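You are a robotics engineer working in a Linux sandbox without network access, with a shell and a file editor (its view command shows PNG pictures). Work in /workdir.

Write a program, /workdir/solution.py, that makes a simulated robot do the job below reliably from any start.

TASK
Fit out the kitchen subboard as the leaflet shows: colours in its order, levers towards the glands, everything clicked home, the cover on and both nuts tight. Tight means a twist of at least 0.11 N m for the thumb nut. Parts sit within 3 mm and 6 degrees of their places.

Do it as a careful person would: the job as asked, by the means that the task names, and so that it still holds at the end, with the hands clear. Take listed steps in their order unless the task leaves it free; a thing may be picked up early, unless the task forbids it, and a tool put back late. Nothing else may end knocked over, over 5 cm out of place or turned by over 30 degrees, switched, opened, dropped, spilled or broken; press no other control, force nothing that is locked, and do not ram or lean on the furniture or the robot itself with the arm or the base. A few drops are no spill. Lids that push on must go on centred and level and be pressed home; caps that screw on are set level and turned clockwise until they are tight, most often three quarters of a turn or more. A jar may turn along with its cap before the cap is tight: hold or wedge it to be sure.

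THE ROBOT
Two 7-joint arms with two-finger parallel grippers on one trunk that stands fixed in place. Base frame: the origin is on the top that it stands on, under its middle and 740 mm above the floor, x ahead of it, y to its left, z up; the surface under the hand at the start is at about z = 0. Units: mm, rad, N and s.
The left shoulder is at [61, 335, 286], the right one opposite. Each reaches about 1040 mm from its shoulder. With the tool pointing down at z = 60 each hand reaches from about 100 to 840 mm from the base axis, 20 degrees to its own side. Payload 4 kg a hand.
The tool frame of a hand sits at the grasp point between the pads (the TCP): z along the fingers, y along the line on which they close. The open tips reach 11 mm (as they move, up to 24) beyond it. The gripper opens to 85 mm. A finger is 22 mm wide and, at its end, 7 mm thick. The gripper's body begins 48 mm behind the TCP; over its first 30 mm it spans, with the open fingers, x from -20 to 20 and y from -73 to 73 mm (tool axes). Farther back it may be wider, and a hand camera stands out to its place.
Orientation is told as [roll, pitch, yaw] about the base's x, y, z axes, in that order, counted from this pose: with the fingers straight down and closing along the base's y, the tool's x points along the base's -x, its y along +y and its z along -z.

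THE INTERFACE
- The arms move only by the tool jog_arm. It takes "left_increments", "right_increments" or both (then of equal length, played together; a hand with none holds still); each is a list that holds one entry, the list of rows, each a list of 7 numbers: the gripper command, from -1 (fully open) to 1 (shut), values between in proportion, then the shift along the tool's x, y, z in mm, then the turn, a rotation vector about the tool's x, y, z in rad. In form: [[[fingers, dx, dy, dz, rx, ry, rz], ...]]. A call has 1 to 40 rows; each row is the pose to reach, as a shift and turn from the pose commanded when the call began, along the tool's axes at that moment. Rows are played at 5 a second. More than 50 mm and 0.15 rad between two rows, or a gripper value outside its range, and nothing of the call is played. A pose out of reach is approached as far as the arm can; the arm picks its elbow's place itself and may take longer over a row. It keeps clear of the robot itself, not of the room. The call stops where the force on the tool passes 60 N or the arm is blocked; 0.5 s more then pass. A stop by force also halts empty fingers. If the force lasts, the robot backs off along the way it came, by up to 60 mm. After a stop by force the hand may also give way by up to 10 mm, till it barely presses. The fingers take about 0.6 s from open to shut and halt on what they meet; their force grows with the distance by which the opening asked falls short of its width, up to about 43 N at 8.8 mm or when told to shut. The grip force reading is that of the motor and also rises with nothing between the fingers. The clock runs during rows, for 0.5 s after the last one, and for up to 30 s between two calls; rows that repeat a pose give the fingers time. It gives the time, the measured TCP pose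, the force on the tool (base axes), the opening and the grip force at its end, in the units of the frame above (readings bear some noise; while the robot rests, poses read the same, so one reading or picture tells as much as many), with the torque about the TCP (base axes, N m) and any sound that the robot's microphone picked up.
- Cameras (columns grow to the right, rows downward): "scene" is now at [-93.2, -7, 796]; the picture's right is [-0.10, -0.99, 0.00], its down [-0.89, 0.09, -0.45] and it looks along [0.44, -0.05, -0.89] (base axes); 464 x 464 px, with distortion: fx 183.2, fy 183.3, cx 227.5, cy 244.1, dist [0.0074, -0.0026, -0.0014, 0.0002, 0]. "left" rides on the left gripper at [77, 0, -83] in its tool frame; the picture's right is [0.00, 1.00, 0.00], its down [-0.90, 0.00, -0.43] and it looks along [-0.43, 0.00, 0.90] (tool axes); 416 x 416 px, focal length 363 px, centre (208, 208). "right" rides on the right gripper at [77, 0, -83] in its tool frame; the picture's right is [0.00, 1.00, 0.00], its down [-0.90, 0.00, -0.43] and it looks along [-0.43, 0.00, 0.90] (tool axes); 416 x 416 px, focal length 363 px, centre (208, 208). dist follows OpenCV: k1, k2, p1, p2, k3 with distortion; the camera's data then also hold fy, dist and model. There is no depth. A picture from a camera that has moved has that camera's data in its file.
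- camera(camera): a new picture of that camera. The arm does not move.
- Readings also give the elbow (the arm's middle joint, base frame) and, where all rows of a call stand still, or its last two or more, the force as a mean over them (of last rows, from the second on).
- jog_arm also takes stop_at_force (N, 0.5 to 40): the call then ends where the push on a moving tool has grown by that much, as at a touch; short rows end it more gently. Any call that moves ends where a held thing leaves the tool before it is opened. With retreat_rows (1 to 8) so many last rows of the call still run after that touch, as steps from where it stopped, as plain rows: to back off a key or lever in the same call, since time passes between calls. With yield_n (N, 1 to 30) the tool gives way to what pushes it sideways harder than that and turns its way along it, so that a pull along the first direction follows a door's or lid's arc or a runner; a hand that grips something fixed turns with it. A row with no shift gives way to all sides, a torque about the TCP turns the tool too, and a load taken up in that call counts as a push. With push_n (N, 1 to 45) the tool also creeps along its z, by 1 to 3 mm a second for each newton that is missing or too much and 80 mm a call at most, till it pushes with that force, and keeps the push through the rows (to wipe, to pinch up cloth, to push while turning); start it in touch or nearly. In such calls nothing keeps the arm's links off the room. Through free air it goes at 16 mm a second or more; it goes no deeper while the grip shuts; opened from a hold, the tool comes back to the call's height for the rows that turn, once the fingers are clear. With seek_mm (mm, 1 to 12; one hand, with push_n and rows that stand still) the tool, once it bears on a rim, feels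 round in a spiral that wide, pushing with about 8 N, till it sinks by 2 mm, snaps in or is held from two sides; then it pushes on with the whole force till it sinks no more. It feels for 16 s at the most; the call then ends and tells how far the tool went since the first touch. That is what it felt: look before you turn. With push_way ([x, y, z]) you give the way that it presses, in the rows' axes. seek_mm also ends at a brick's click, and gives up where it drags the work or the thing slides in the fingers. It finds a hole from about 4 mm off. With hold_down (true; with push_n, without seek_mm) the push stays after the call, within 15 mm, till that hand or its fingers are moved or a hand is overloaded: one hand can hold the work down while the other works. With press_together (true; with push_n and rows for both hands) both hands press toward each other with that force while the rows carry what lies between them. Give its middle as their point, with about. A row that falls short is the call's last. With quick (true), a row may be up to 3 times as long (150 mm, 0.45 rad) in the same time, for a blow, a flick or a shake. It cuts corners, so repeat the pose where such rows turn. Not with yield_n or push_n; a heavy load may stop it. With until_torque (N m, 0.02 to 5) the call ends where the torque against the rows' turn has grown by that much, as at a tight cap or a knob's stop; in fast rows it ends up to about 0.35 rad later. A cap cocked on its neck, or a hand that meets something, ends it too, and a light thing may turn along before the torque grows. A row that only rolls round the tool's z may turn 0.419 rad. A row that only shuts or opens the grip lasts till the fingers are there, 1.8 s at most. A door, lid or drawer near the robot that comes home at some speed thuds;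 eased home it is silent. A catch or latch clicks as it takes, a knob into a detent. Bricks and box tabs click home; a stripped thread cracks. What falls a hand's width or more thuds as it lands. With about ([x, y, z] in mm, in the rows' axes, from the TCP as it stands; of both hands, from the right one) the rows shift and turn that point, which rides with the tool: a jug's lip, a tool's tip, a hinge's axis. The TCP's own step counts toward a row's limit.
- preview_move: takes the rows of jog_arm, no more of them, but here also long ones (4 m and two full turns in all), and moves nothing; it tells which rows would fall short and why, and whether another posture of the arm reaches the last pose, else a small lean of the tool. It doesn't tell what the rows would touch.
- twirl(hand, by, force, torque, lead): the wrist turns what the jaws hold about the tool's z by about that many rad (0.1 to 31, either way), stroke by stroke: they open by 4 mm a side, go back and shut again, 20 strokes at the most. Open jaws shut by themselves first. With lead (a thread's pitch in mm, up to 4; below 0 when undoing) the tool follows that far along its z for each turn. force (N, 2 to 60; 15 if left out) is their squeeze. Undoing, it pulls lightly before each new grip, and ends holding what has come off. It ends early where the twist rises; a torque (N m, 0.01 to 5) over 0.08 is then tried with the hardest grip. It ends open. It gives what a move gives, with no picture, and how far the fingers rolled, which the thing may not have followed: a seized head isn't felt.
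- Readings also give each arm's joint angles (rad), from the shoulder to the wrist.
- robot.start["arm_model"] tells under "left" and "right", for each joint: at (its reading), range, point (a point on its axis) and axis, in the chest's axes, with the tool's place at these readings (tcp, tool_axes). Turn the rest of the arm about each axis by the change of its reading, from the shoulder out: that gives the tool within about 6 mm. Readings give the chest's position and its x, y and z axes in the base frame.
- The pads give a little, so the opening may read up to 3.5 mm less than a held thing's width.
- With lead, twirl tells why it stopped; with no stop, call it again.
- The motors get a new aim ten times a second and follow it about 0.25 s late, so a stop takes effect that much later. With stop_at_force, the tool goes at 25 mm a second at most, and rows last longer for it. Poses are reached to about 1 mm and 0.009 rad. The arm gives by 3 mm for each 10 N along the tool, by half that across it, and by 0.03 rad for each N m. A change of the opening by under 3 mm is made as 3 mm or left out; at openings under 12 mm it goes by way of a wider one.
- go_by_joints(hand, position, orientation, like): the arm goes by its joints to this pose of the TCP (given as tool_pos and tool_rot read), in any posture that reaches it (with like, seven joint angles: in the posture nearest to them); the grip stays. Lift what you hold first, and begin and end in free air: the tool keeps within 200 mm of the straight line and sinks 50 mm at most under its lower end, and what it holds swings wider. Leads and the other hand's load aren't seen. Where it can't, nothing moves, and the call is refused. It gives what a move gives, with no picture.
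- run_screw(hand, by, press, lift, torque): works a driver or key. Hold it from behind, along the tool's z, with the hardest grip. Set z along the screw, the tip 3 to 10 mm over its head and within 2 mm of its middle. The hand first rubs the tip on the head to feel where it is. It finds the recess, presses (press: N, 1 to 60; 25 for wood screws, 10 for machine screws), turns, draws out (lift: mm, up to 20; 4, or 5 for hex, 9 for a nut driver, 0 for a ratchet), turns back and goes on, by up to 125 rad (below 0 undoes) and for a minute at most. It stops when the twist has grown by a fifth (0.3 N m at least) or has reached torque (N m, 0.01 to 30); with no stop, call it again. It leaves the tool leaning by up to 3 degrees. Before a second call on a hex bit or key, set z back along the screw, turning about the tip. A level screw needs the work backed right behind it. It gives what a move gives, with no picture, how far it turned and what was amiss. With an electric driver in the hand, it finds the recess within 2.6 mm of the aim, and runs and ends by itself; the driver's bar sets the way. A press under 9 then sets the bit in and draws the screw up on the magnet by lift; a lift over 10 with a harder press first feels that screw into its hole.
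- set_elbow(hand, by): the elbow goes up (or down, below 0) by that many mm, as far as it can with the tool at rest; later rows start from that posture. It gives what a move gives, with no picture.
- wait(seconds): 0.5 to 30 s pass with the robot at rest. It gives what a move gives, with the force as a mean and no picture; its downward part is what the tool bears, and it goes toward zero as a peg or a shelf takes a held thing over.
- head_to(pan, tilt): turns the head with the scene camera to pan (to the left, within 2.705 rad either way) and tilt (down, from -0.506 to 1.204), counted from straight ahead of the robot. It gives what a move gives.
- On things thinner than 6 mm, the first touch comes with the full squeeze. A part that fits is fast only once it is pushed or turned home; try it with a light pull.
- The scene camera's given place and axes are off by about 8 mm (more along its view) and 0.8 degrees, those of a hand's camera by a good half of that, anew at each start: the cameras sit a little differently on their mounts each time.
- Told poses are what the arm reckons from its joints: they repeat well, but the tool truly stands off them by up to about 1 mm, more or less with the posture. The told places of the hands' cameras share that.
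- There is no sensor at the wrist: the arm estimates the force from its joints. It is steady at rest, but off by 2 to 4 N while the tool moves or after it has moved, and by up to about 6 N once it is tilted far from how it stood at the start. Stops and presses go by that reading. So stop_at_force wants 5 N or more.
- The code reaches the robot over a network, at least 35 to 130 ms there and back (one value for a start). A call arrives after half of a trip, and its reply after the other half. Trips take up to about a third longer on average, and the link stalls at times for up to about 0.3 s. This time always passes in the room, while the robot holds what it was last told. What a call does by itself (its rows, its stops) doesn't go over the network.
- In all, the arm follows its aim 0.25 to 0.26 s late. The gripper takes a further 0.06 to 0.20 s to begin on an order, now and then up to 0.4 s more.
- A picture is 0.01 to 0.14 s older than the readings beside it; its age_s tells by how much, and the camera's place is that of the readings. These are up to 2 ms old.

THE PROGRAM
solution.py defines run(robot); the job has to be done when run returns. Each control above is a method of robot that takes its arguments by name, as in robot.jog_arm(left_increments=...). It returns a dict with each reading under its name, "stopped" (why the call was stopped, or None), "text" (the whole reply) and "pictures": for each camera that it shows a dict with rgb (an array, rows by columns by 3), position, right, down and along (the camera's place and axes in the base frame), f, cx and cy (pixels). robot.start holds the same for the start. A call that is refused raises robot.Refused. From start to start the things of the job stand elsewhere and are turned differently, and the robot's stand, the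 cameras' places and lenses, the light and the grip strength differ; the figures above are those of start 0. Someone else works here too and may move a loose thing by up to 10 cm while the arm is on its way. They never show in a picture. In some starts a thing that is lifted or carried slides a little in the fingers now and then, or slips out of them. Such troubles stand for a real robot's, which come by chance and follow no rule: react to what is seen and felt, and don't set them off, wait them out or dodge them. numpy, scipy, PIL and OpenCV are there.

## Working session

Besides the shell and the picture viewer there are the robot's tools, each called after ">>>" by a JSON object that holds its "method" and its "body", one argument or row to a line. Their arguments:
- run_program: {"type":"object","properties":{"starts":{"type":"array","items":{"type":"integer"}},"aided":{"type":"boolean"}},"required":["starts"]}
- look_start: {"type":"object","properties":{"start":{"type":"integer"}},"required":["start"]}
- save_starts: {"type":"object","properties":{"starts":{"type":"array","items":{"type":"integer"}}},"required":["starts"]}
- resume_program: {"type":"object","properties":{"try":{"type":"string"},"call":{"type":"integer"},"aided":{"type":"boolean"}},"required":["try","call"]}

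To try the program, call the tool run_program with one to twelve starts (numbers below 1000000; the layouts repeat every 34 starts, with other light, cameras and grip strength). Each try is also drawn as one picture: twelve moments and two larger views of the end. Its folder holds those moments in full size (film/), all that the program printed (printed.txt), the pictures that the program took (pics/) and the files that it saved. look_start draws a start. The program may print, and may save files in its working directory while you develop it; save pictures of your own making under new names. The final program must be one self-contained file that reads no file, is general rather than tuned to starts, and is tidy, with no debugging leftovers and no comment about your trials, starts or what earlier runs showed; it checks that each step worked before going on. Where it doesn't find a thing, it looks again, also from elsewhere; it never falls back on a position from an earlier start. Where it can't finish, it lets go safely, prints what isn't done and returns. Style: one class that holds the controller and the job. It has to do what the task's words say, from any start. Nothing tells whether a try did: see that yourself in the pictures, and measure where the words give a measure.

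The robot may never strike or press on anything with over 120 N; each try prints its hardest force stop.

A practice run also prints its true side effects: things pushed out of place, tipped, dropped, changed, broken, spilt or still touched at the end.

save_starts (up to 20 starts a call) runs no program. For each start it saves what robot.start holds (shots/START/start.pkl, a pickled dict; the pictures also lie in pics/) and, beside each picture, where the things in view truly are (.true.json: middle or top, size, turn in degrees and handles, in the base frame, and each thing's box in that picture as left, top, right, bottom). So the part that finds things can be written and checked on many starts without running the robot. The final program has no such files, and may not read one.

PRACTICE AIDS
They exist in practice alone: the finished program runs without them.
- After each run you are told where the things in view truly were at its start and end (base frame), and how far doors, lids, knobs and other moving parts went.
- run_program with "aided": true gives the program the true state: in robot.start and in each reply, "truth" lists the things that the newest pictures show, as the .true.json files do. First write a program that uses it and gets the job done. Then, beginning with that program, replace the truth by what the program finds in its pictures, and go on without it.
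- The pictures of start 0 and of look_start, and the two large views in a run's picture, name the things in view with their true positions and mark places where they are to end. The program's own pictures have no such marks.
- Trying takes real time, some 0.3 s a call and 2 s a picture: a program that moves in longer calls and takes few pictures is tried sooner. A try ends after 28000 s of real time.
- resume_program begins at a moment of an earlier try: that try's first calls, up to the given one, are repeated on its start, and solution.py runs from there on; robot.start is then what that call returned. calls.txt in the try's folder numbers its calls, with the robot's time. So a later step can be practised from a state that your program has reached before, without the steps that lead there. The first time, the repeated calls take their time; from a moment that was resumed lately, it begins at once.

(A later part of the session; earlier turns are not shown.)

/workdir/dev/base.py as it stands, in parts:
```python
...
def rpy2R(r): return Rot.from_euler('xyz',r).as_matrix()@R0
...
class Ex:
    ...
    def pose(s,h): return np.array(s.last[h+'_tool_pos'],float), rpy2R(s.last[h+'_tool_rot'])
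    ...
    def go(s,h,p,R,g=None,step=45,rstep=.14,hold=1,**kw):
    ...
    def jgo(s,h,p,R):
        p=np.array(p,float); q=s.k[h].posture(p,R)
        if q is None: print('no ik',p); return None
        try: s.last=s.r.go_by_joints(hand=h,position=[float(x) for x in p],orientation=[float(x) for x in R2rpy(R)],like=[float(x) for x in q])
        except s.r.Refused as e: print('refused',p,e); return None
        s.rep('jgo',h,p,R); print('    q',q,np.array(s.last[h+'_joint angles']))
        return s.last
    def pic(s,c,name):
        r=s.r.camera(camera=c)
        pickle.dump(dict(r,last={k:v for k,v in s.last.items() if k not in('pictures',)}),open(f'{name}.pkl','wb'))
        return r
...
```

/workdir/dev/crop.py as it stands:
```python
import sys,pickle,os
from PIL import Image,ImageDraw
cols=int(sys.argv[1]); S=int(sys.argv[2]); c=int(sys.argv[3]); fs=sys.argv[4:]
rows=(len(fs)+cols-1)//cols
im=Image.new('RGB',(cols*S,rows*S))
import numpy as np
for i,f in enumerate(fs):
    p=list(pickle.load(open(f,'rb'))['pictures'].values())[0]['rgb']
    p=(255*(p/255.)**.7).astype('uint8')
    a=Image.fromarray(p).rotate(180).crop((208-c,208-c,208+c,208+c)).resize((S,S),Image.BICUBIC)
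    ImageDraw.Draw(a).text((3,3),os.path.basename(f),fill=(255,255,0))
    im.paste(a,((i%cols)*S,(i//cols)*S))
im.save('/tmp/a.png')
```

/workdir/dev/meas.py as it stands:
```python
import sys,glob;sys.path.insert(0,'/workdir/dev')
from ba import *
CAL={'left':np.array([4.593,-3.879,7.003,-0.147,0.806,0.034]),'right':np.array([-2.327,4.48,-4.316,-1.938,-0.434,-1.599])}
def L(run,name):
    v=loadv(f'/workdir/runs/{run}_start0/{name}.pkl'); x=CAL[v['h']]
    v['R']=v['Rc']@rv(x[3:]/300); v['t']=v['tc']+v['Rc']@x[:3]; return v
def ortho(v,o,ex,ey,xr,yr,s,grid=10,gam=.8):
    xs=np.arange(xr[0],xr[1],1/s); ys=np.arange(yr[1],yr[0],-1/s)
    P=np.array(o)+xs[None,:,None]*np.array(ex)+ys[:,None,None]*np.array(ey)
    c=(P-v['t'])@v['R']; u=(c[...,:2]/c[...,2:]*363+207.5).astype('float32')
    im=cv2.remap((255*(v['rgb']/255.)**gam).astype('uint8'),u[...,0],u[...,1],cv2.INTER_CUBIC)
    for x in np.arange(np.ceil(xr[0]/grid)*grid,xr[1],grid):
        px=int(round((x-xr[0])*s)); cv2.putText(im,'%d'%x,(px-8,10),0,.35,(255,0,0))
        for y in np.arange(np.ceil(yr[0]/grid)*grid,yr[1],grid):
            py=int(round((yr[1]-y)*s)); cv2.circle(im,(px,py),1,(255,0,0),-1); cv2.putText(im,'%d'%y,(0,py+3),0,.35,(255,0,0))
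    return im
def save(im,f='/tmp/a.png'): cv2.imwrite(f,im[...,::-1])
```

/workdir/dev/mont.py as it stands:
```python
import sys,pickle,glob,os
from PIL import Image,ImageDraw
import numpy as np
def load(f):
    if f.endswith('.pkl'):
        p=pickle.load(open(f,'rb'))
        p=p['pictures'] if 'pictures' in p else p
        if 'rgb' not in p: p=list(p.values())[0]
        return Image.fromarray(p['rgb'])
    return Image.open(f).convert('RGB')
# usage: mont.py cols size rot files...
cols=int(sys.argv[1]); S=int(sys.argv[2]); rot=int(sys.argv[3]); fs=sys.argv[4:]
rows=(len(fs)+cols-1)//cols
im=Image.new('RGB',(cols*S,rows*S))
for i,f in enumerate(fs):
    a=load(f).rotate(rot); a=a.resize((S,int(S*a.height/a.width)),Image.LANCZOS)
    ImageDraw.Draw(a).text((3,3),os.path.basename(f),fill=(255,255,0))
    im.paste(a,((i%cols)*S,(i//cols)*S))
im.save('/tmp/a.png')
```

View /tmp/a.png

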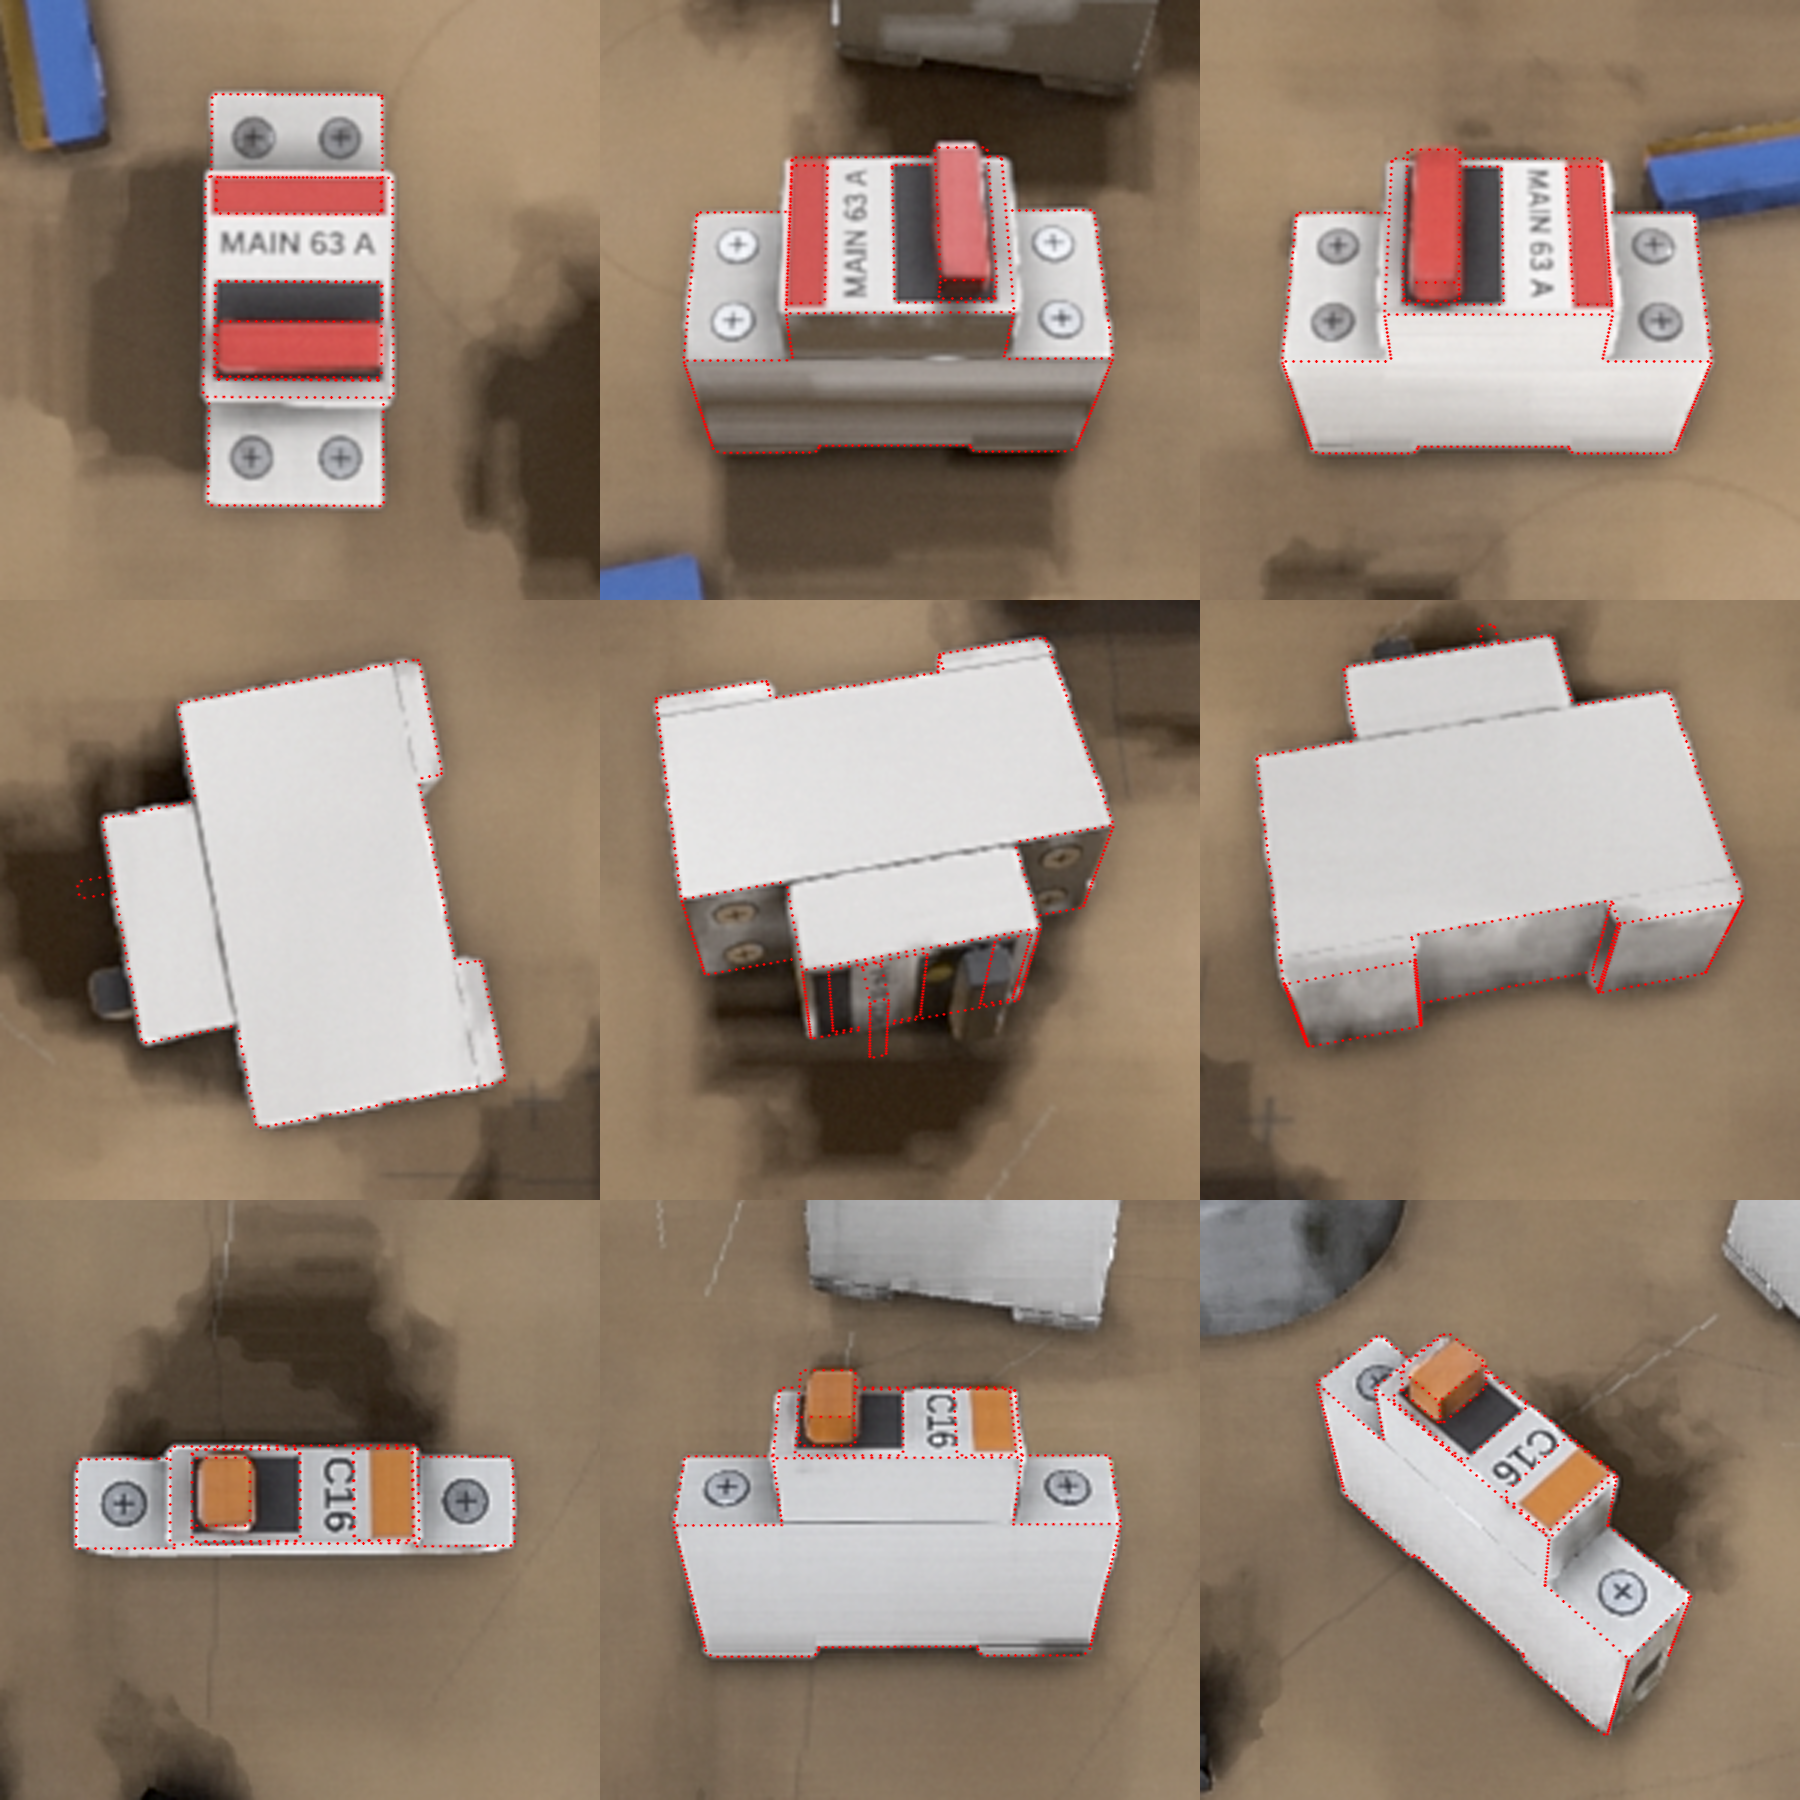

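View /tmp/b.png

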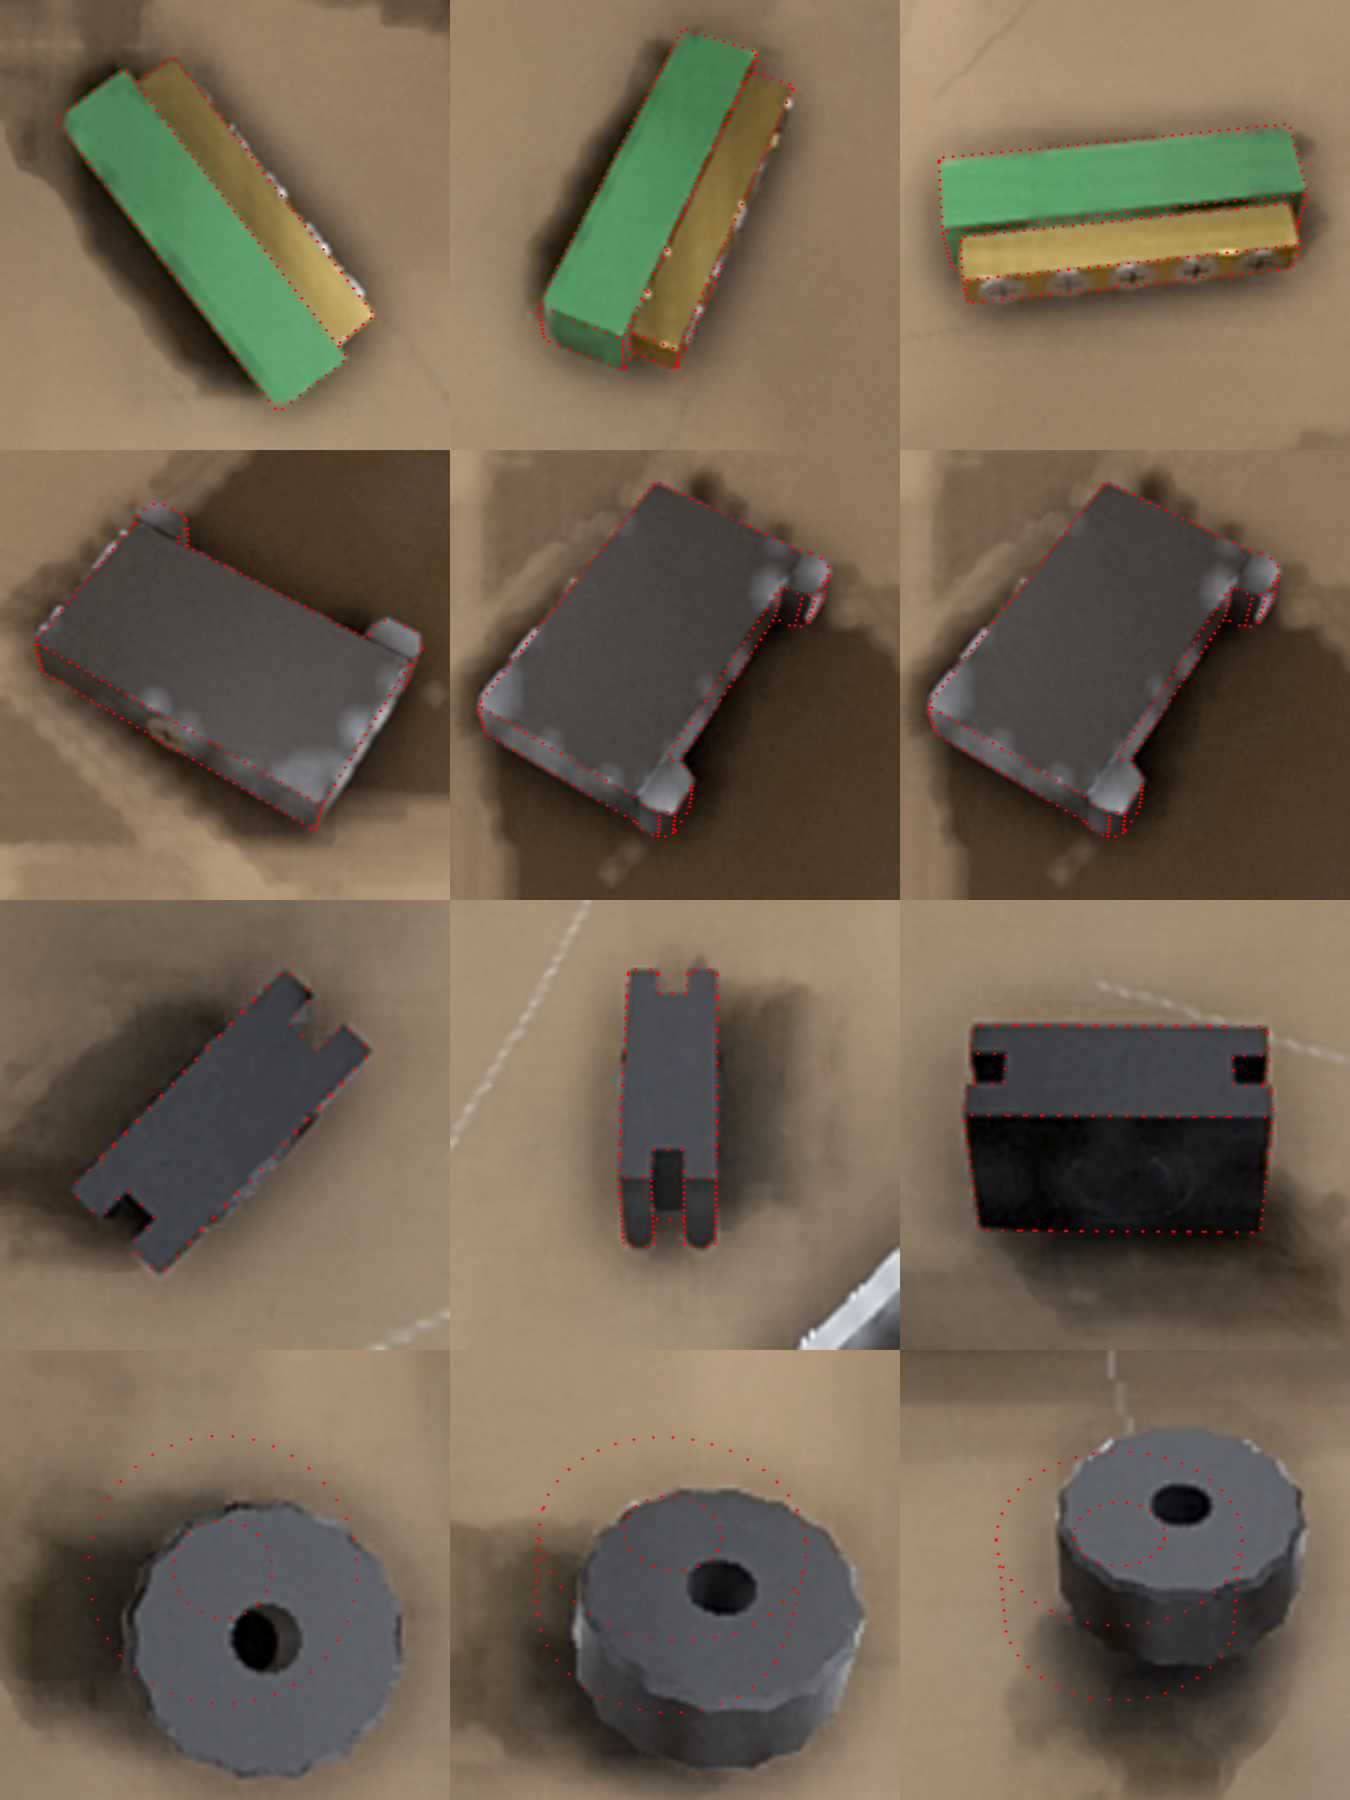

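```bash
cd /workdir
cat > dev/e1.py <<'E'
def run(robot):
    e=Ex(robot); h='left'
    def T(): 
        print(e.last['text'].replace('\n',' | ')[:0], [k for k in e.last if k not in robot.start])
    e.go('right',[400,-450,330],rpy2R([0,0,0]))
    R=rpy2R([0,0,-np.pi/2])
    e.jgo(h,[375,322,200],R)
    # small steps
    for d in [0,0,.3,.3,.3,.3,.3,-.3,-.3,-.3,-.3,1,1,-1,0,0]:
        r=robot.jog_arm(left_increments=[[[-1,d,0,0,0,0,0]]*2]); print(d,r['left_tool_pos'],r['left_tool_rot'],r['left_wrist_force']); e.last=r
    e.go(h,[375,322,130],R,g=1-2*62/85); e.pic(h,'p0')
    e.go(h,[375,322,74],R,step=15)
    e.go(h,[375,322,74],R,g=1,hold=4); e.pic(h,'p1')
    e.go(h,[375,322,160],R); e.pic(h,'p2')
    e.go(h,[326.8,-11,160],R)
    e.go(h,[326.8,-11,125],R,hold=2); e.pic(h,'p3')
    e.go(h,[326.8,-11,92],R,step=10,hold=2)
    for z in np.arange(88,66,-1.5):
        p,_=e.pose(h)
        r=robot.jog_arm(left_increments=[[[1,0,0,1.5,0,0,0]]*3]); e.last=r
        print(r['left_tool_pos'],r['left_wrist_force'],r['left_ft_torque'],r['stopped'],{k:v for k,v in r.items() if k not in robot.start and k not in('truth',)})
        if r['left_wrist_force'][2]>40: break
    print(r['text'])
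    e.pic(h,'p4')
    p,_=e.pose(h)
    e.go(h,p+[0,0,6],R,step=2,hold=3);T()
    e.go(h,p,R,g=1-2*62/85,hold=3)
    e.go(h,p+[0,0,90],R); e.pic(h,'p5')
    # gland
    e.jgo(h,[400,300,250],R)
    h='right'
    for yaw in (-92+180,):
        R=rpy2R([0,0,np.radians(yaw)])
        e.jgo(h,[147,-184,200],R)
    R=rpy2R([0,0,np.radians(137-360)])
    e.jgo(h,[201,-216,200],R)
    e.go(h,[201,-216,30],R,g=1-2*25/85)
E
cat dev/base.py dev/e1.py > solution.py
```

```text
(no output)
```

>>> {"method": "run_program", "body": {
  "starts": [0],
  "aided": true
}}

```text
start 0: the program ran to its end; ended at 85 s after 52 calls; force stops 0; side effects: none; picture: runs/006_start0/film.png
truly, at the start (base frame, mm): cable gland middle [147.0, -184.0, 10.0], turned -92.0 degrees; board cover middle [398.0, -449.0, 23.0], turned 4.0 degrees; red main switch middle [375.0, 322.0, 38.0], turned -90.0 degrees; black safety module middle [243.0, 367.0, 18.0], turned 101.0 degrees; green breaker middle [347.0, 216.0, 38.0], turned -102.0 degrees; green breaker middle [163.0, 143.0, 38.0], turned -78.0 degrees; blue breaker middle [396.0, 87.0, 38.0], turned -99.0 degrees; blue breaker middle [178.0, 263.0, 38.0], turned -108.0 degrees; blue breaker middle [406.0, 136.0, 38.0], turned -80.0 degrees; orange breaker middle [139.0, -32.0, 38.0], turned -89.0 degrees; yellow breaker middle [275.0, 164.0, 38.0], turned -93.0 degrees; yellow breaker middle [156.0, 84.0, 38.0], turned -102.0 degrees; end bracket middle [629.0, 242.0, 5.0], turned 102.0 degrees; blue neutral bar middle [444.0, 383.0, 7.0], turned -169.0 degrees; green earth bar middle [523.0, 241.0, 7.0], turned 37.0 degrees; thumb nut middle [60.0, -101.0, 8.0], turned 38.0 degrees
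truly, at the end (base frame, mm): cable gland middle [116.0, -105.0, 10.0], turned -25.0 degrees; cable gland middle [201.0, -216.0, 10.0], turned 137.0 degrees; cable gland middle [320.0, -297.0, 10.0], turned 125.0 degrees; cable gland middle [147.0, -184.0, 10.0], turned -92.0 degrees; board cover middle [398.0, -449.0, 23.0], turned 4.0 degrees; red main switch middle [327.0, -10.0, 46.0], turned -90.0 degrees; black safety module middle [243.0, 367.0, 18.0], turned 101.0 degrees; green breaker middle [347.0, 216.0, 38.0], turned -102.0 degrees; green breaker middle [163.0, 143.0, 38.0], turned -78.0 degrees; blue breaker middle [396.0, 87.0, 38.0], turned -99.0 degrees; blue breaker middle [178.0, 263.0, 38.0], turned -108.0 degrees; blue breaker middle [406.0, 136.0, 38.0], turned -80.0 degrees; orange breaker middle [139.0, -32.0, 38.0], turned -89.0 degrees; yellow breaker middle [275.0, 164.0, 38.0], turned -93.0 degrees; yellow breaker middle [156.0, 84.0, 38.0], turned -102.0 degrees; end bracket middle [629.0, 242.0, 5.0], turned 102.0 degrees
about the tool's z of": [6.283, -1.571]}
[327.5, -11.0, 81.3] [-1.1, 3.2, 17.9] [0.1, 0.28, -0.14] None {'left_mean force': [-1.05, 3.27, 17.88], 'right_mean force': [0.5, -0.09, 1.35], "left joints allow a turn about the tool's z of": [6.283, -1.571]}
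[327.3, -11.0, 81.3] [-0.2, 3.5, 19.6] [0.12, 0.26, -0.15] None {'left_mean force': [-0.2, 3.5, 19.64], 'right_mean force': [0.51, -0.09, 1.38], "left joints allow a turn about the tool's z of": [6.283, -1.571]}
[327.6, -11.1, 81.2] [-1.7, 4.6, 24.4] [0.24, 0.29, -0.09] None {'left_mean force': [-1.67, 4.61, 24.27], 'right_mean force': [0.51, -0.12, 1.38], "left joints allow a turn about the tool's z of": [6.283, -1.571]}
clock: 60.8
left_tool_pos: [327.6, -11.1, 81.2]
left_tool_rot: [0.0, 0.003, -1.567]
left_wrist_force: [-1.7, 4.6, 24.4]
left_mean force: [-1.67, 4.61, 24.27]
left_ft_torque: [0.24, 0.29, -0.09]
left_gripper_width: 44.8
left_grip_force: 42.8
left_joint angles: [0.67, 0.628, -0.342, 1.854, 0.307, 0.716, -2.761]
left_elbow: [256.0, 181.8, 626.9]
right_tool_pos: [399.6, -450.0, 331.2]
right_tool_rot: [0.0, 0.0, 0.002]
right_wrist_force: [0.5, -0.1, 1.4]
right_mean force: [0.51, -0.12, 1.38]
right_ft_torque: [0.08, 0.17, -0.16]
right_gripper_width: 85.1
right_grip_force: 0.2
right_joint angles: [-1.314, 0.389, -1.36, 1.621, 0.382, 1.445, 3.063]
right_elbow: [89.0, -481.0, 677.9]
left joints allow a turn about the tool's z of: [6.283, -1.571]
chest position: [-0.1, -0.1, 285.9]
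chest axes: [[1.0, 0.0, 0.0003], [0.0, 1.0, 0.0], [-0.0003, 0.0, 1.0]]
head pan, tilt: [-0.105, 1.108]
go left [327.6 -11.1  87.2] err [-0.1  0.2 -5.8] 0.004 None t 62.7 F [0.1, 2.1, 11.7] w 44.8 42.7 {}
 ['left_mean force', 'right_mean force', "left joints allow a turn about the tool's z of"]
go left [327.6 -11.1  81.2] err [ 0.   0.5 -5.6] 0.006 None t 64.6 F [2.0, -1.1, -0.5] w 62.5 0.1 {}
go left [327.6 -11.1 171.2] err [-0.8  0.4  0.6] 0.005 None t 66.0 F [0.9, 0.0, 0.1] w 62.5 0.1 {}
jgo left [400. 300. 250.] err [-0.1  0.5  0.5] 0.004 None t 69.9 F [2.0, -0.2, -0.8] w 62.5 0.1 {}
    q [ 0.012  0.148 -0.083  1.894  0.013  1.099 -1.67 ] [ 0.012  0.148 -0.086  1.892  0.019  1.101 -1.674]
no ik [ 147. -184.  200.]
jgo right [ 201. -216.  200.] err [-0.5 -0.1  0.2] 0.007 None t 83.4 F [0.1, 0.1, 0.7] w 85.1 0.0 {}
    q [ 0.148 -0.17  -0.436  2.377 -0.09   0.921 -1.274] [ 0.119 -0.171 -0.466  2.375 -0.091  0.925 -1.271]
go right [ 201. -216.   30.] err [ 0.3  1.1 99.1] 0.004 None t 85.0 F [2.5, 1.3, -1.1] w 25.6 0.0 {}
```

```bash
cd /workdir/runs/006_start0; head -45 printed.txt | sed "s/'left_mean force.*mean force': \[[^]]*\]//; s/, \"left joints allow.*//" | cut -c1-170; python3 ../../dev/mont.py 3 500 180 p?.pkl
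```

```text
go right [ 400. -450.  330.] err [-0.7 -0.3  1.1] 0.003 None t 2.0 F [0.2, 0.0, 1.5] w 85.1 0.1 {}
jgo left [375. 322. 200.] err [0.  0.1 0.2] 0.004 None t 14.8 F [1.5, -0.4, 0.8] w 85.1 0.0 {}
    q [-0.376  0.188 -0.459  2.058  0.104  0.918 -1.71 ] [-0.3    0.176 -0.365  2.059  0.073  0.916 -1.676]
0 [375.0, 322.1, 200.1] [0.0, -0.003, -1.571] [1.6, -0.3, 0.9]
0 [375.0, 322.1, 200.1] [0.0, -0.003, -1.571] [1.6, -0.3, 0.8]
0.3 [375.0, 322.1, 200.1] [0.0, -0.003, -1.571] [1.6, -0.4, 0.9]
0.3 [375.0, 322.1, 200.1] [0.0, -0.003, -1.571] [1.6, -0.4, 0.8]
0.3 [375.1, 323.4, 200.0] [0.0, -0.003, -1.571] [0.9, -0.1, 0.4]
0.3 [375.1, 323.4, 200.0] [0.0, -0.003, -1.571] [0.9, -0.1, 0.3]
0.3 [375.1, 323.4, 200.0] [0.0, -0.003, -1.571] [1.0, -0.1, 0.3]
-0.3 [375.0, 323.4, 200.0] [0.0, -0.003, -1.571] [1.0, -0.1, 0.4]
-0.3 [375.1, 323.4, 200.0] [0.0, -0.003, -1.571] [1.0, -0.2, 0.2]
-0.3 [374.8, 322.2, 200.2] [0.0, -0.003, -1.571] [1.1, 0.0, 0.4]
-0.3 [374.8, 322.3, 200.2] [0.0, -0.003, -1.571] [1.1, 0.0, 0.4]
1 [375.1, 323.4, 200.1] [0.0, -0.003, -1.571] [1.5, -0.7, 0.2]
1 [375.3, 324.4, 200.0] [0.0, -0.003, -1.571] [0.7, -0.6, -0.2]
-1 [374.9, 323.3, 200.1] [0.0, -0.003, -1.571] [0.9, -0.3, 0.2]
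0 [374.9, 323.4, 200.1] [0.0, -0.003, -1.571] [0.8, -0.2, 0.2]
0 [374.9, 323.4, 200.1] [0.0, -0.003, -1.571] [0.8, -0.2, 0.3]
go left [375. 322. 130.] err [ 0.2 -0.2  0.3] 0.005 None t 32.1 F [1.3, -0.6, 0.7] w 62.5 0.2 {}
go left [375. 322.  74.] err [-0.2 -0.2 -0.4] 0.007 None t 33.9 F [1.6, -0.1, -0.2] w 62.5 0.2 {}
go left [375. 322.  74.] err [ 0.1  0.1 -0.2] 0.008 None t 35.5 F [1.7, -0.8, 0.1] w 44.8 42.8 {}
go left [375. 322. 160.] err [ 0.2 -0.1  0.2] 0.005 None t 36.8 F [1.0, -0.6, -2.4] w 44.8 43.0 {}
go left [326.8 -11.  160. ] err [ 0.2 -0.1 -0.7] 0.005 None t 39.5 F [0.4, -0.2, -2.2] w 44.8 43.0 {}
go left [326.8 -11.  125. ] err [-0.1  0.3 -0.4] 0.006 None t 40.7 F [1.4, 0.3, -2.0] w 44.8 42.8 {}
go left [326.8 -11.   92. ] err [-0.3  0.7  0.5] 0.004 None t 42.6 F [0.9, -0.5, -1.8] w 44.8 42.8 {}
[327.6, -10.4, 90.8] [1.0, 0.2, -1.9] [-0.01, 0.13, -0.17] None {
[326.9, -10.5, 89.8] [1.4, 0.1, -2.8] [-0.24, 0.23, -0.18] None {
[327.1, -10.6, 87.8] [1.6, 0.0, -2.1] [-0.08, 0.3, -0.1] None {
[327.1, -10.5, 86.1] [1.0, 0.1, -2.0] [0.07, 0.13, -0.02] None {
[327.0, -10.5, 84.4] [0.2, 0.1, -1.6] [0.07, -0.08, -0.05] None {
[327.3, -10.5, 83.3] [1.8, -0.4, -1.7] [0.09, 0.14, -0.23] None {
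[327.1, -10.7, 81.7] [1.7, -0.9, -1.4] [0.22, 0.0, -0.1] None {
[327.3, -10.8, 81.6] [1.6, -0.1, 2.8] [0.03, 0.05, -0.07] None {
[327.4, -10.8, 81.5] [1.3, 0.3, 5.2] [0.05, 0.1, -0.06] None {
[327.5, -10.8, 81.5] [0.5, 1.4, 9.6] [0.06, 0.11, -0.06] None {
[327.5, -10.9, 81.5] [0.1, 1.9, 11.7] [0.08, 0.15, -0.08] None {
[327.5, -10.9, 81.4] [-0.6, 2.8, 15.7] [0.05, 0.26, -0.17] None {
[327.5, -11.0, 81.3] [-1.1, 3.2, 17.9] [0.1, 0.28, -0.14] None {
[327.3, -11.0, 81.3] [-0.2, 3.5, 19.6] [0.12, 0.26, -0.15] None {
[327.6, -11.1, 81.2] [-1.7, 4.6, 24.4] [0.24, 0.29, -0.09] None {
clock: 60.8
left_tool_pos: [327.6, -11.1, 81.2]
left_tool_rot: [0.0, 0.003, -1.567]
left_wrist_force: [-1.7, 4.6, 24.4]
```

View /tmp/a.png

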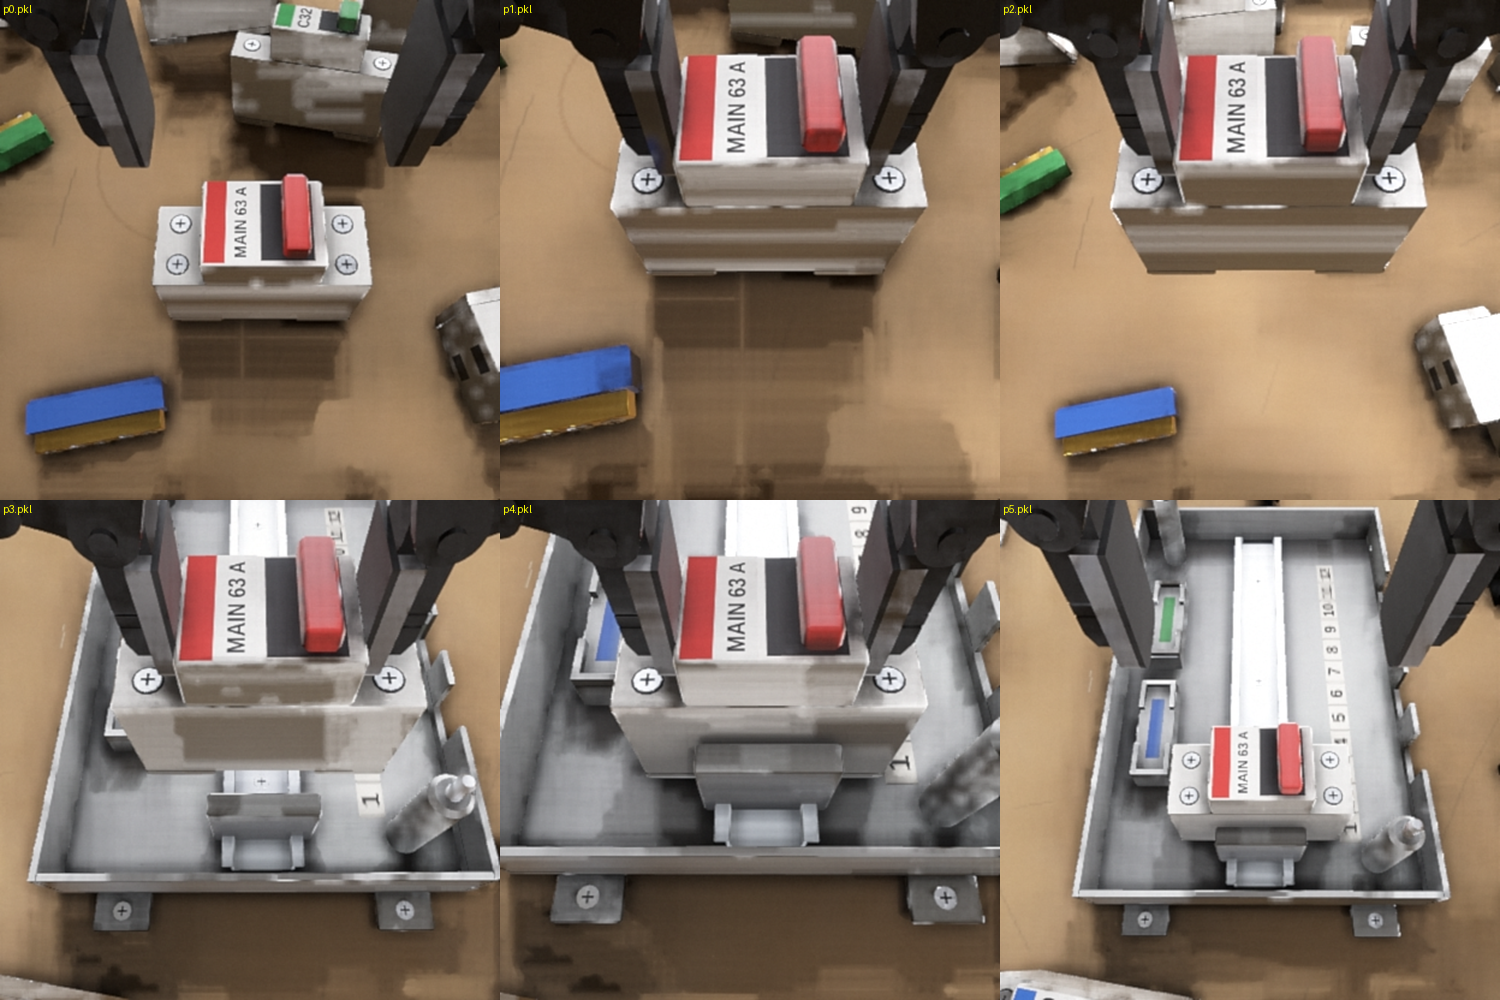

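```bash
cd /workdir; sed -n 40,46p runs/006_start0/calls.txt; cat > dev/e1.py <<'E'
def run(robot):
    e=Ex(robot); h='left'; e.g['right']=-1
    def T(r,h):
        e.last=r; print('   ',r['clock'],r[h+'_tool_pos'],r[h+'_tool_rot'],r[h+'_wrist_force'],r[h+'_gripper_width'],r['stopped'],{k:v for k,v in r.items() if k not in robot.start and 'mean' not in k and 'allow' not in k and k!='truth'})
    def J(h,rows,**kw): T(robot.jog_arm(**{h+'_increments':[[[float(x) for x in r] for r in rows]]},**kw),h)
    def TR(n): print([ (t['name'],t['centre'],t['yaw'],t['tilt']) for t in robot.camera(camera=h)['truth'] if n in t['name']])
    R=rpy2R([0,0,-np.pi/2])
    for f in (28,32,36,40,45): J(h,[[1,0,0,0,0,0,0]]*5,push_n=f)
    print(e.last['text'][-400:])
    TR('main')
    for k in range(8): J(h,[[1,0,0,-2.5,0,0,0]]*3)
    TR('main')
    p,_=e.pose(h)
    e.go(h,p,R,g=1-2*62/85,hold=3)
    e.go(h,p+[0,0,90],R)
    e.jgo(h,[400,300,250],R)
    h='right'
    R=rpy2R([0,0,np.radians(125)])
    e.jgo(h,[320,-297,200],R)
    e.go(h,[320,-297,70],R,g=1-2*30/85); e.pic(h,'p0')
    e.go(h,[320,-297,30],R,step=10)
    e.go(h,[320,-297,30],R,g=1,hold=4); e.pic(h,'p1')
    e.go(h,[320,-297,150],R); e.pic(h,'p2')
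    R=rpy2R([0,0,np.pi/2]); 
    e.jgo(h,[238.3,-163,150],R)
    e.go(h,[238.3,-163,66],R,hold=2); e.pic(h,'p3')
    J(h,[[1,0,0,k*2,0,0,0] for k in range(1,16)],stop_at_force=6)
    TR('gland')
    for f in (10,15,20,25,30,35,40): J(h,[[1,0,0,0,0,0,0]]*5,push_n=f)
    e.pic(h,'p4');TR('gland')
    for k in range(6): J(h,[[1,0,0,-2.5,0,0,0]]*3)
    p,_=e.pose(h)
    e.go(h,p,R,g=1-2*30/85,hold=3)
    e.go(h,p+[0,0,70],R); e.pic(h,'p5');TR('gland')
E
cat dev/base.py dev/e1.py > solution.py
```

```text
40 56.0 s jog_arm
41 57.2 s jog_arm
42 58.4 s jog_arm
43 59.6 s jog_arm
44 60.8 s jog_arm
45 60.9 s camera
46 62.7 s jog_arm
```

>>> {"method": "resume_program", "body": {
  "try": "runs/006_start0",
  "call": 43,
  "aided": true
}}

```text
start 0: the program ran to its end; ended at 133 s after 50 calls; force stops 0; side effects: none; picture: runs/007_start0/film.png
truly, at the start (base frame, mm): cable gland middle [147.0, -184.0, 10.0], turned -92.0 degrees; board cover middle [398.0, -449.0, 23.0], turned 4.0 degrees; red main switch middle [375.0, 322.0, 38.0], turned -90.0 degrees; black safety module middle [243.0, 367.0, 18.0], turned 101.0 degrees; green breaker middle [347.0, 216.0, 38.0], turned -102.0 degrees; green breaker middle [163.0, 143.0, 38.0], turned -78.0 degrees; blue breaker middle [396.0, 87.0, 38.0], turned -99.0 degrees; blue breaker middle [178.0, 263.0, 38.0], turned -108.0 degrees; blue breaker middle [406.0, 136.0, 38.0], turned -80.0 degrees; orange breaker middle [139.0, -32.0, 38.0], turned -89.0 degrees; yellow breaker middle [275.0, 164.0, 38.0], turned -93.0 degrees; yellow breaker middle [156.0, 84.0, 38.0], turned -102.0 degrees; end bracket middle [629.0, 242.0, 5.0], turned 102.0 degrees; blue neutral bar middle [444.0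, 383.0, 7.0], turned -169.0 degrees; green earth bar middle [523.0, 241.0, 7.0], turned 37.0 degrees; thumb nut middle [60.0, -101.0, 8.0], turned 38.0 degrees
truly, at the end (base frame, mm): cable gland middle [116.0, -105.0, 10.0], turned -25.0 degrees; cable gland middle [201.0, -216.0, 10.0], turned 137.0 degrees; cable gland middle [239.0, -163.0, 20.0], turned 90.0 degrees; cable gland middle [147.0, -184.0, 10.0], turned -92.0 degrees; board cover middle [398.0, -449.0, 23.0], turned 4.0 degrees; red main switch middle [327.0, -10.0, 45.0], turned -90.0 degrees; black safety module middle [243.0, 367.0, 18.0], turned 101.0 degrees; green breaker middle [347.0, 216.0, 38.0], turned -102.0 degrees; green breaker middle [163.0, 143.0, 38.0], turned -78.0 degrees; blue breaker middle [396.0, 87.0, 38.0], turned -99.0 degrees; blue breaker middle [178.0, 263.0, 38.0], turned -108.0 degrees; blue breaker middle [406.0, 136.0, 38.0], turned -80.0 degrees; orange breaker middle [139.0, -32.0, 38.0], turned -89.0 degrees; yellow breaker middle [275.0, 164.0, 38.0], turned -93.0 degrees; yellow breaker middle [156.0, 84.0, 38.0], turned -102.0 degrees; end bracket middle [629.0, 242.0, 5.0], turned 102.0 degrees
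  0.5 -0.1] 0.005 None t 107.7 F [2.3, 0.3, -1.0] w 10.8 42.7 {}
    q [ 0.455  0.127 -0.32   2.342  0.063  0.68  -2.392] [ 0.408  0.133 -0.372  2.337  0.072  0.686 -2.403]
go right [ 238.3 -163.    66. ] err [ 0.1 -0.8  0.3] 0.004 None t 109.1 F [0.2, 0.0, -1.2] w 10.8 43.1 {}
    110.9 [239.1, -163.7, 59.6] [-0.001, 0.002, 1.569] [0.1, -0.1, 0.0] 10.8 stopped in row 6 (right hand): the force on the tool changed by as much as was asked; the commanded pose now lies on the row's line, as far along as the tool got {'stopped in row 6 (right hand)': "the force on the tool changed by as much as was asked; the commanded pose now lies on the row's line, as far along as the tool got"}
[('cable gland', [201.0, -216.0, 10.0], 137.0, 0), ('cable gland', [240.0, -163.0, 40.0], 90.0, 0), ('cable gland', [147.0, -184.0, 10.0], -92.0, 0)]
    112.6 [239.1, -163.7, 59.6] [-0.003, 0.0, 1.569] [-0.7, -1.3, 9.1] 10.8 None {}
    114.2 [239.1, -163.7, 59.6] [-0.004, -0.002, 1.569] [-1.2, -2.1, 15.2] 10.8 None {}
    115.8 [239.1, -163.6, 59.5] [-0.004, -0.003, 1.569] [-1.6, -3.0, 21.4] 10.8 None {}
    117.5 [239.1, -163.6, 59.5] [-0.004, -0.005, 1.569] [-1.9, -3.4, 24.5] 10.8 None {}
    119.1 [239.1, -163.5, 59.5] [-0.004, -0.005, 1.569] [-2.2, -3.7, 27.6] 10.8 None {}
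    120.7 [239.1, -163.4, 59.5] [-0.005, -0.007, 1.567] [-3.0, -4.9, 36.9] 10.8 None {}
    122.3 [237.7, -163.2, 54.7] [0.003, -0.005, 1.569] [0.3, 1.1, -2.2] 10.8 None {}
[('cable gland', [201.0, -216.0, 10.0], 137.0, 0), ('cable gland', [239.0, -163.0, 26.0], 90.0, 0), ('cable gland', [147.0, -184.0, 10.0], -92.0, 0)]
    123.8 [238.4, -163.3, 47.9] [0.0, 0.003, 1.571] [-2.7, -0.2, -1.5] 10.8 None {}
    125.0 [238.3, -163.7, 50.3] [0.0, 0.003, 1.571] [-3.5, 0.8, -2.4] 10.8 None {}
    126.2 [238.4, -163.9, 53.1] [0.0, 0.002, 1.571] [-3.8, 1.2, -2.7] 10.8 None {}
    127.5 [238.4, -163.7, 55.3] [0.0, 0.002, 1.571] [-3.7, 0.2, -2.5] 10.8 None {}
    128.7 [238.7, -164.0, 58.1] [0.0, 0.002, 1.571] [-3.0, 0.1, -1.9] 10.8 None {}
    129.8 [239.0, -163.6, 61.6] [-0.003, 0.002, 1.569] [0.7, 0.7, -2.0] 10.8 None {}
go right [ 239.  -163.6   61.6] err [0. 0. 0.] 0.004 None t 131.3 F [0.7, 0.7, -1.9] w 29.5 0.0 {}
go right [ 239.  -163.6  131.6] err [ 0.4 -0.3  0.4] 0.007 None t 132.5 F [1.9, 0.7, -0.9] w 29.5 0.1 {}
[('cable gland', [116.0, -105.0, 10.0], -25.0, 0), ('cable gland', [201.0, -216.0, 10.0], 137.0, 0), ('cable gland', [239.0, -163.0, 20.0], 90.0, 0), ('cable gland', [147.0, -184.0, 10.0], -92.0, 0)]
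```

```bash
cd /workdir/runs/007_start0; grep -v "^[a-z]*_[a-z]*\|^chest\|^head" printed.txt | head -26 | cut -c1-220; python3 ../../dev/mont.py 3 450 180 p?.pkl
```

```text
    61.2 [327.7, -11.1, 81.3] [-0.002, 0.003, -1.568] [-1.7, 4.9, 26.3] 44.8 None {}
    62.8 [327.6, -11.2, 81.2] [0.0, 0.005, -1.568] [-1.3, 5.7, 30.5] 44.8 None {}
    64.4 [327.6, -11.4, 81.1] [0.0, 0.007, -1.567] [-1.7, 6.4, 34.5] 44.8 None {}
    66.0 [327.1, -9.7, 80.1] [0.002, -0.003, -1.569] [-5.1, 10.6, 38.1] 44.8 None {'heard': 'snap'}
    67.6 [327.2, -9.7, 80.1] [0.002, -0.002, -1.569] [-5.5, 10.7, 42.4] 44.8 None {}
 1.37]
left joints allow a turn about the tool's z of: [6.283, -1.571]
[('red main switch', [327.0, -10.0, 45.0], -90.0, 0)]
    68.9 [327.1, -9.7, 80.1] [0.002, -0.002, -1.569] [-4.8, 9.8, 38.3] 44.8 None {}
    70.2 [327.1, -9.7, 80.1] [0.002, -0.002, -1.569] [-3.8, 8.4, 31.5] 44.8 None {}
    71.4 [327.1, -9.8, 80.1] [0.002, -0.002, -1.569] [-2.9, 6.9, 26.6] 44.8 None {}
    72.6 [327.1, -9.8, 80.1] [0.002, -0.002, -1.569] [-2.0, 5.5, 20.6] 44.8 None {}
    73.8 [327.1, -9.8, 80.1] [0.002, -0.002, -1.569] [-1.3, 4.6, 16.3] 44.8 None {}
    75.0 [327.1, -9.8, 80.1] [0.002, -0.002, -1.569] [-0.2, 3.0, 9.9] 44.8 None {}
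    76.2 [327.1, -9.8, 80.1] [0.002, -0.002, -1.569] [0.5, 2.0, 5.6] 44.8 None {}
    77.4 [327.1, -9.8, 80.1] [0.002, -0.002, -1.569] [1.6, 1.2, -1.3] 44.8 None {}
[('red main switch', [327.0, -10.0, 45.0], -90.0, 0)]
go left [327.1  -9.8  80.1] err [ 0.  -1.1  0.2] 0.009 None t 79.1 F [0.5, 0.3, -0.5] w 62.5 0.0 {}
go left [327.1  -9.8 170.1] err [-0.2  0.3  0.4] 0.004 None t 80.3 F [1.5, -1.4, -0.4] w 62.5 0.1 {}
jgo left [400. 300. 250.] err [-0.1  0.   0.2] 0.004 None t 84.1 F [0.2, -0.2, -0.2] w 62.5 0.1 {}
    q [ 0.012  0.149 -0.083  1.894  0.013  1.099 -1.67 ] [-0.016  0.148 -0.11   1.894  0.014  1.098 -1.669]
jgo right [ 320. -297.  200.] err [-0.3  0.5 -0.3] 0.004 None t 96.9 F [0.3, -0.4, 0.1] w 85.1 0.1 {}
    q [-0.429  0.067 -0.574  2.192  0.046  0.895 -1.134] [-0.473  0.07  -0.625  2.19   0.054  0.897 -1.141]
go right [ 320. -297.   70.] err [ 0.4 -0.6  0.3] 0.007 None t 98.4 F [1.7, 0.5, -1.2] w 30.4 0.2 {}
go right [ 320. -297.   30.] err [ 0.3  0.7 -0.1] 0.004 None t 100.3 F [0.8, 0.0, 1.0] w 30.4 0.1 {}
go right [ 320. -297.   30.] err [-0.2 -0.3 -0.2] 0.003 None t 101.9 F [0.5, 0.7, 1.1] w 10.8 42.9 {}
```

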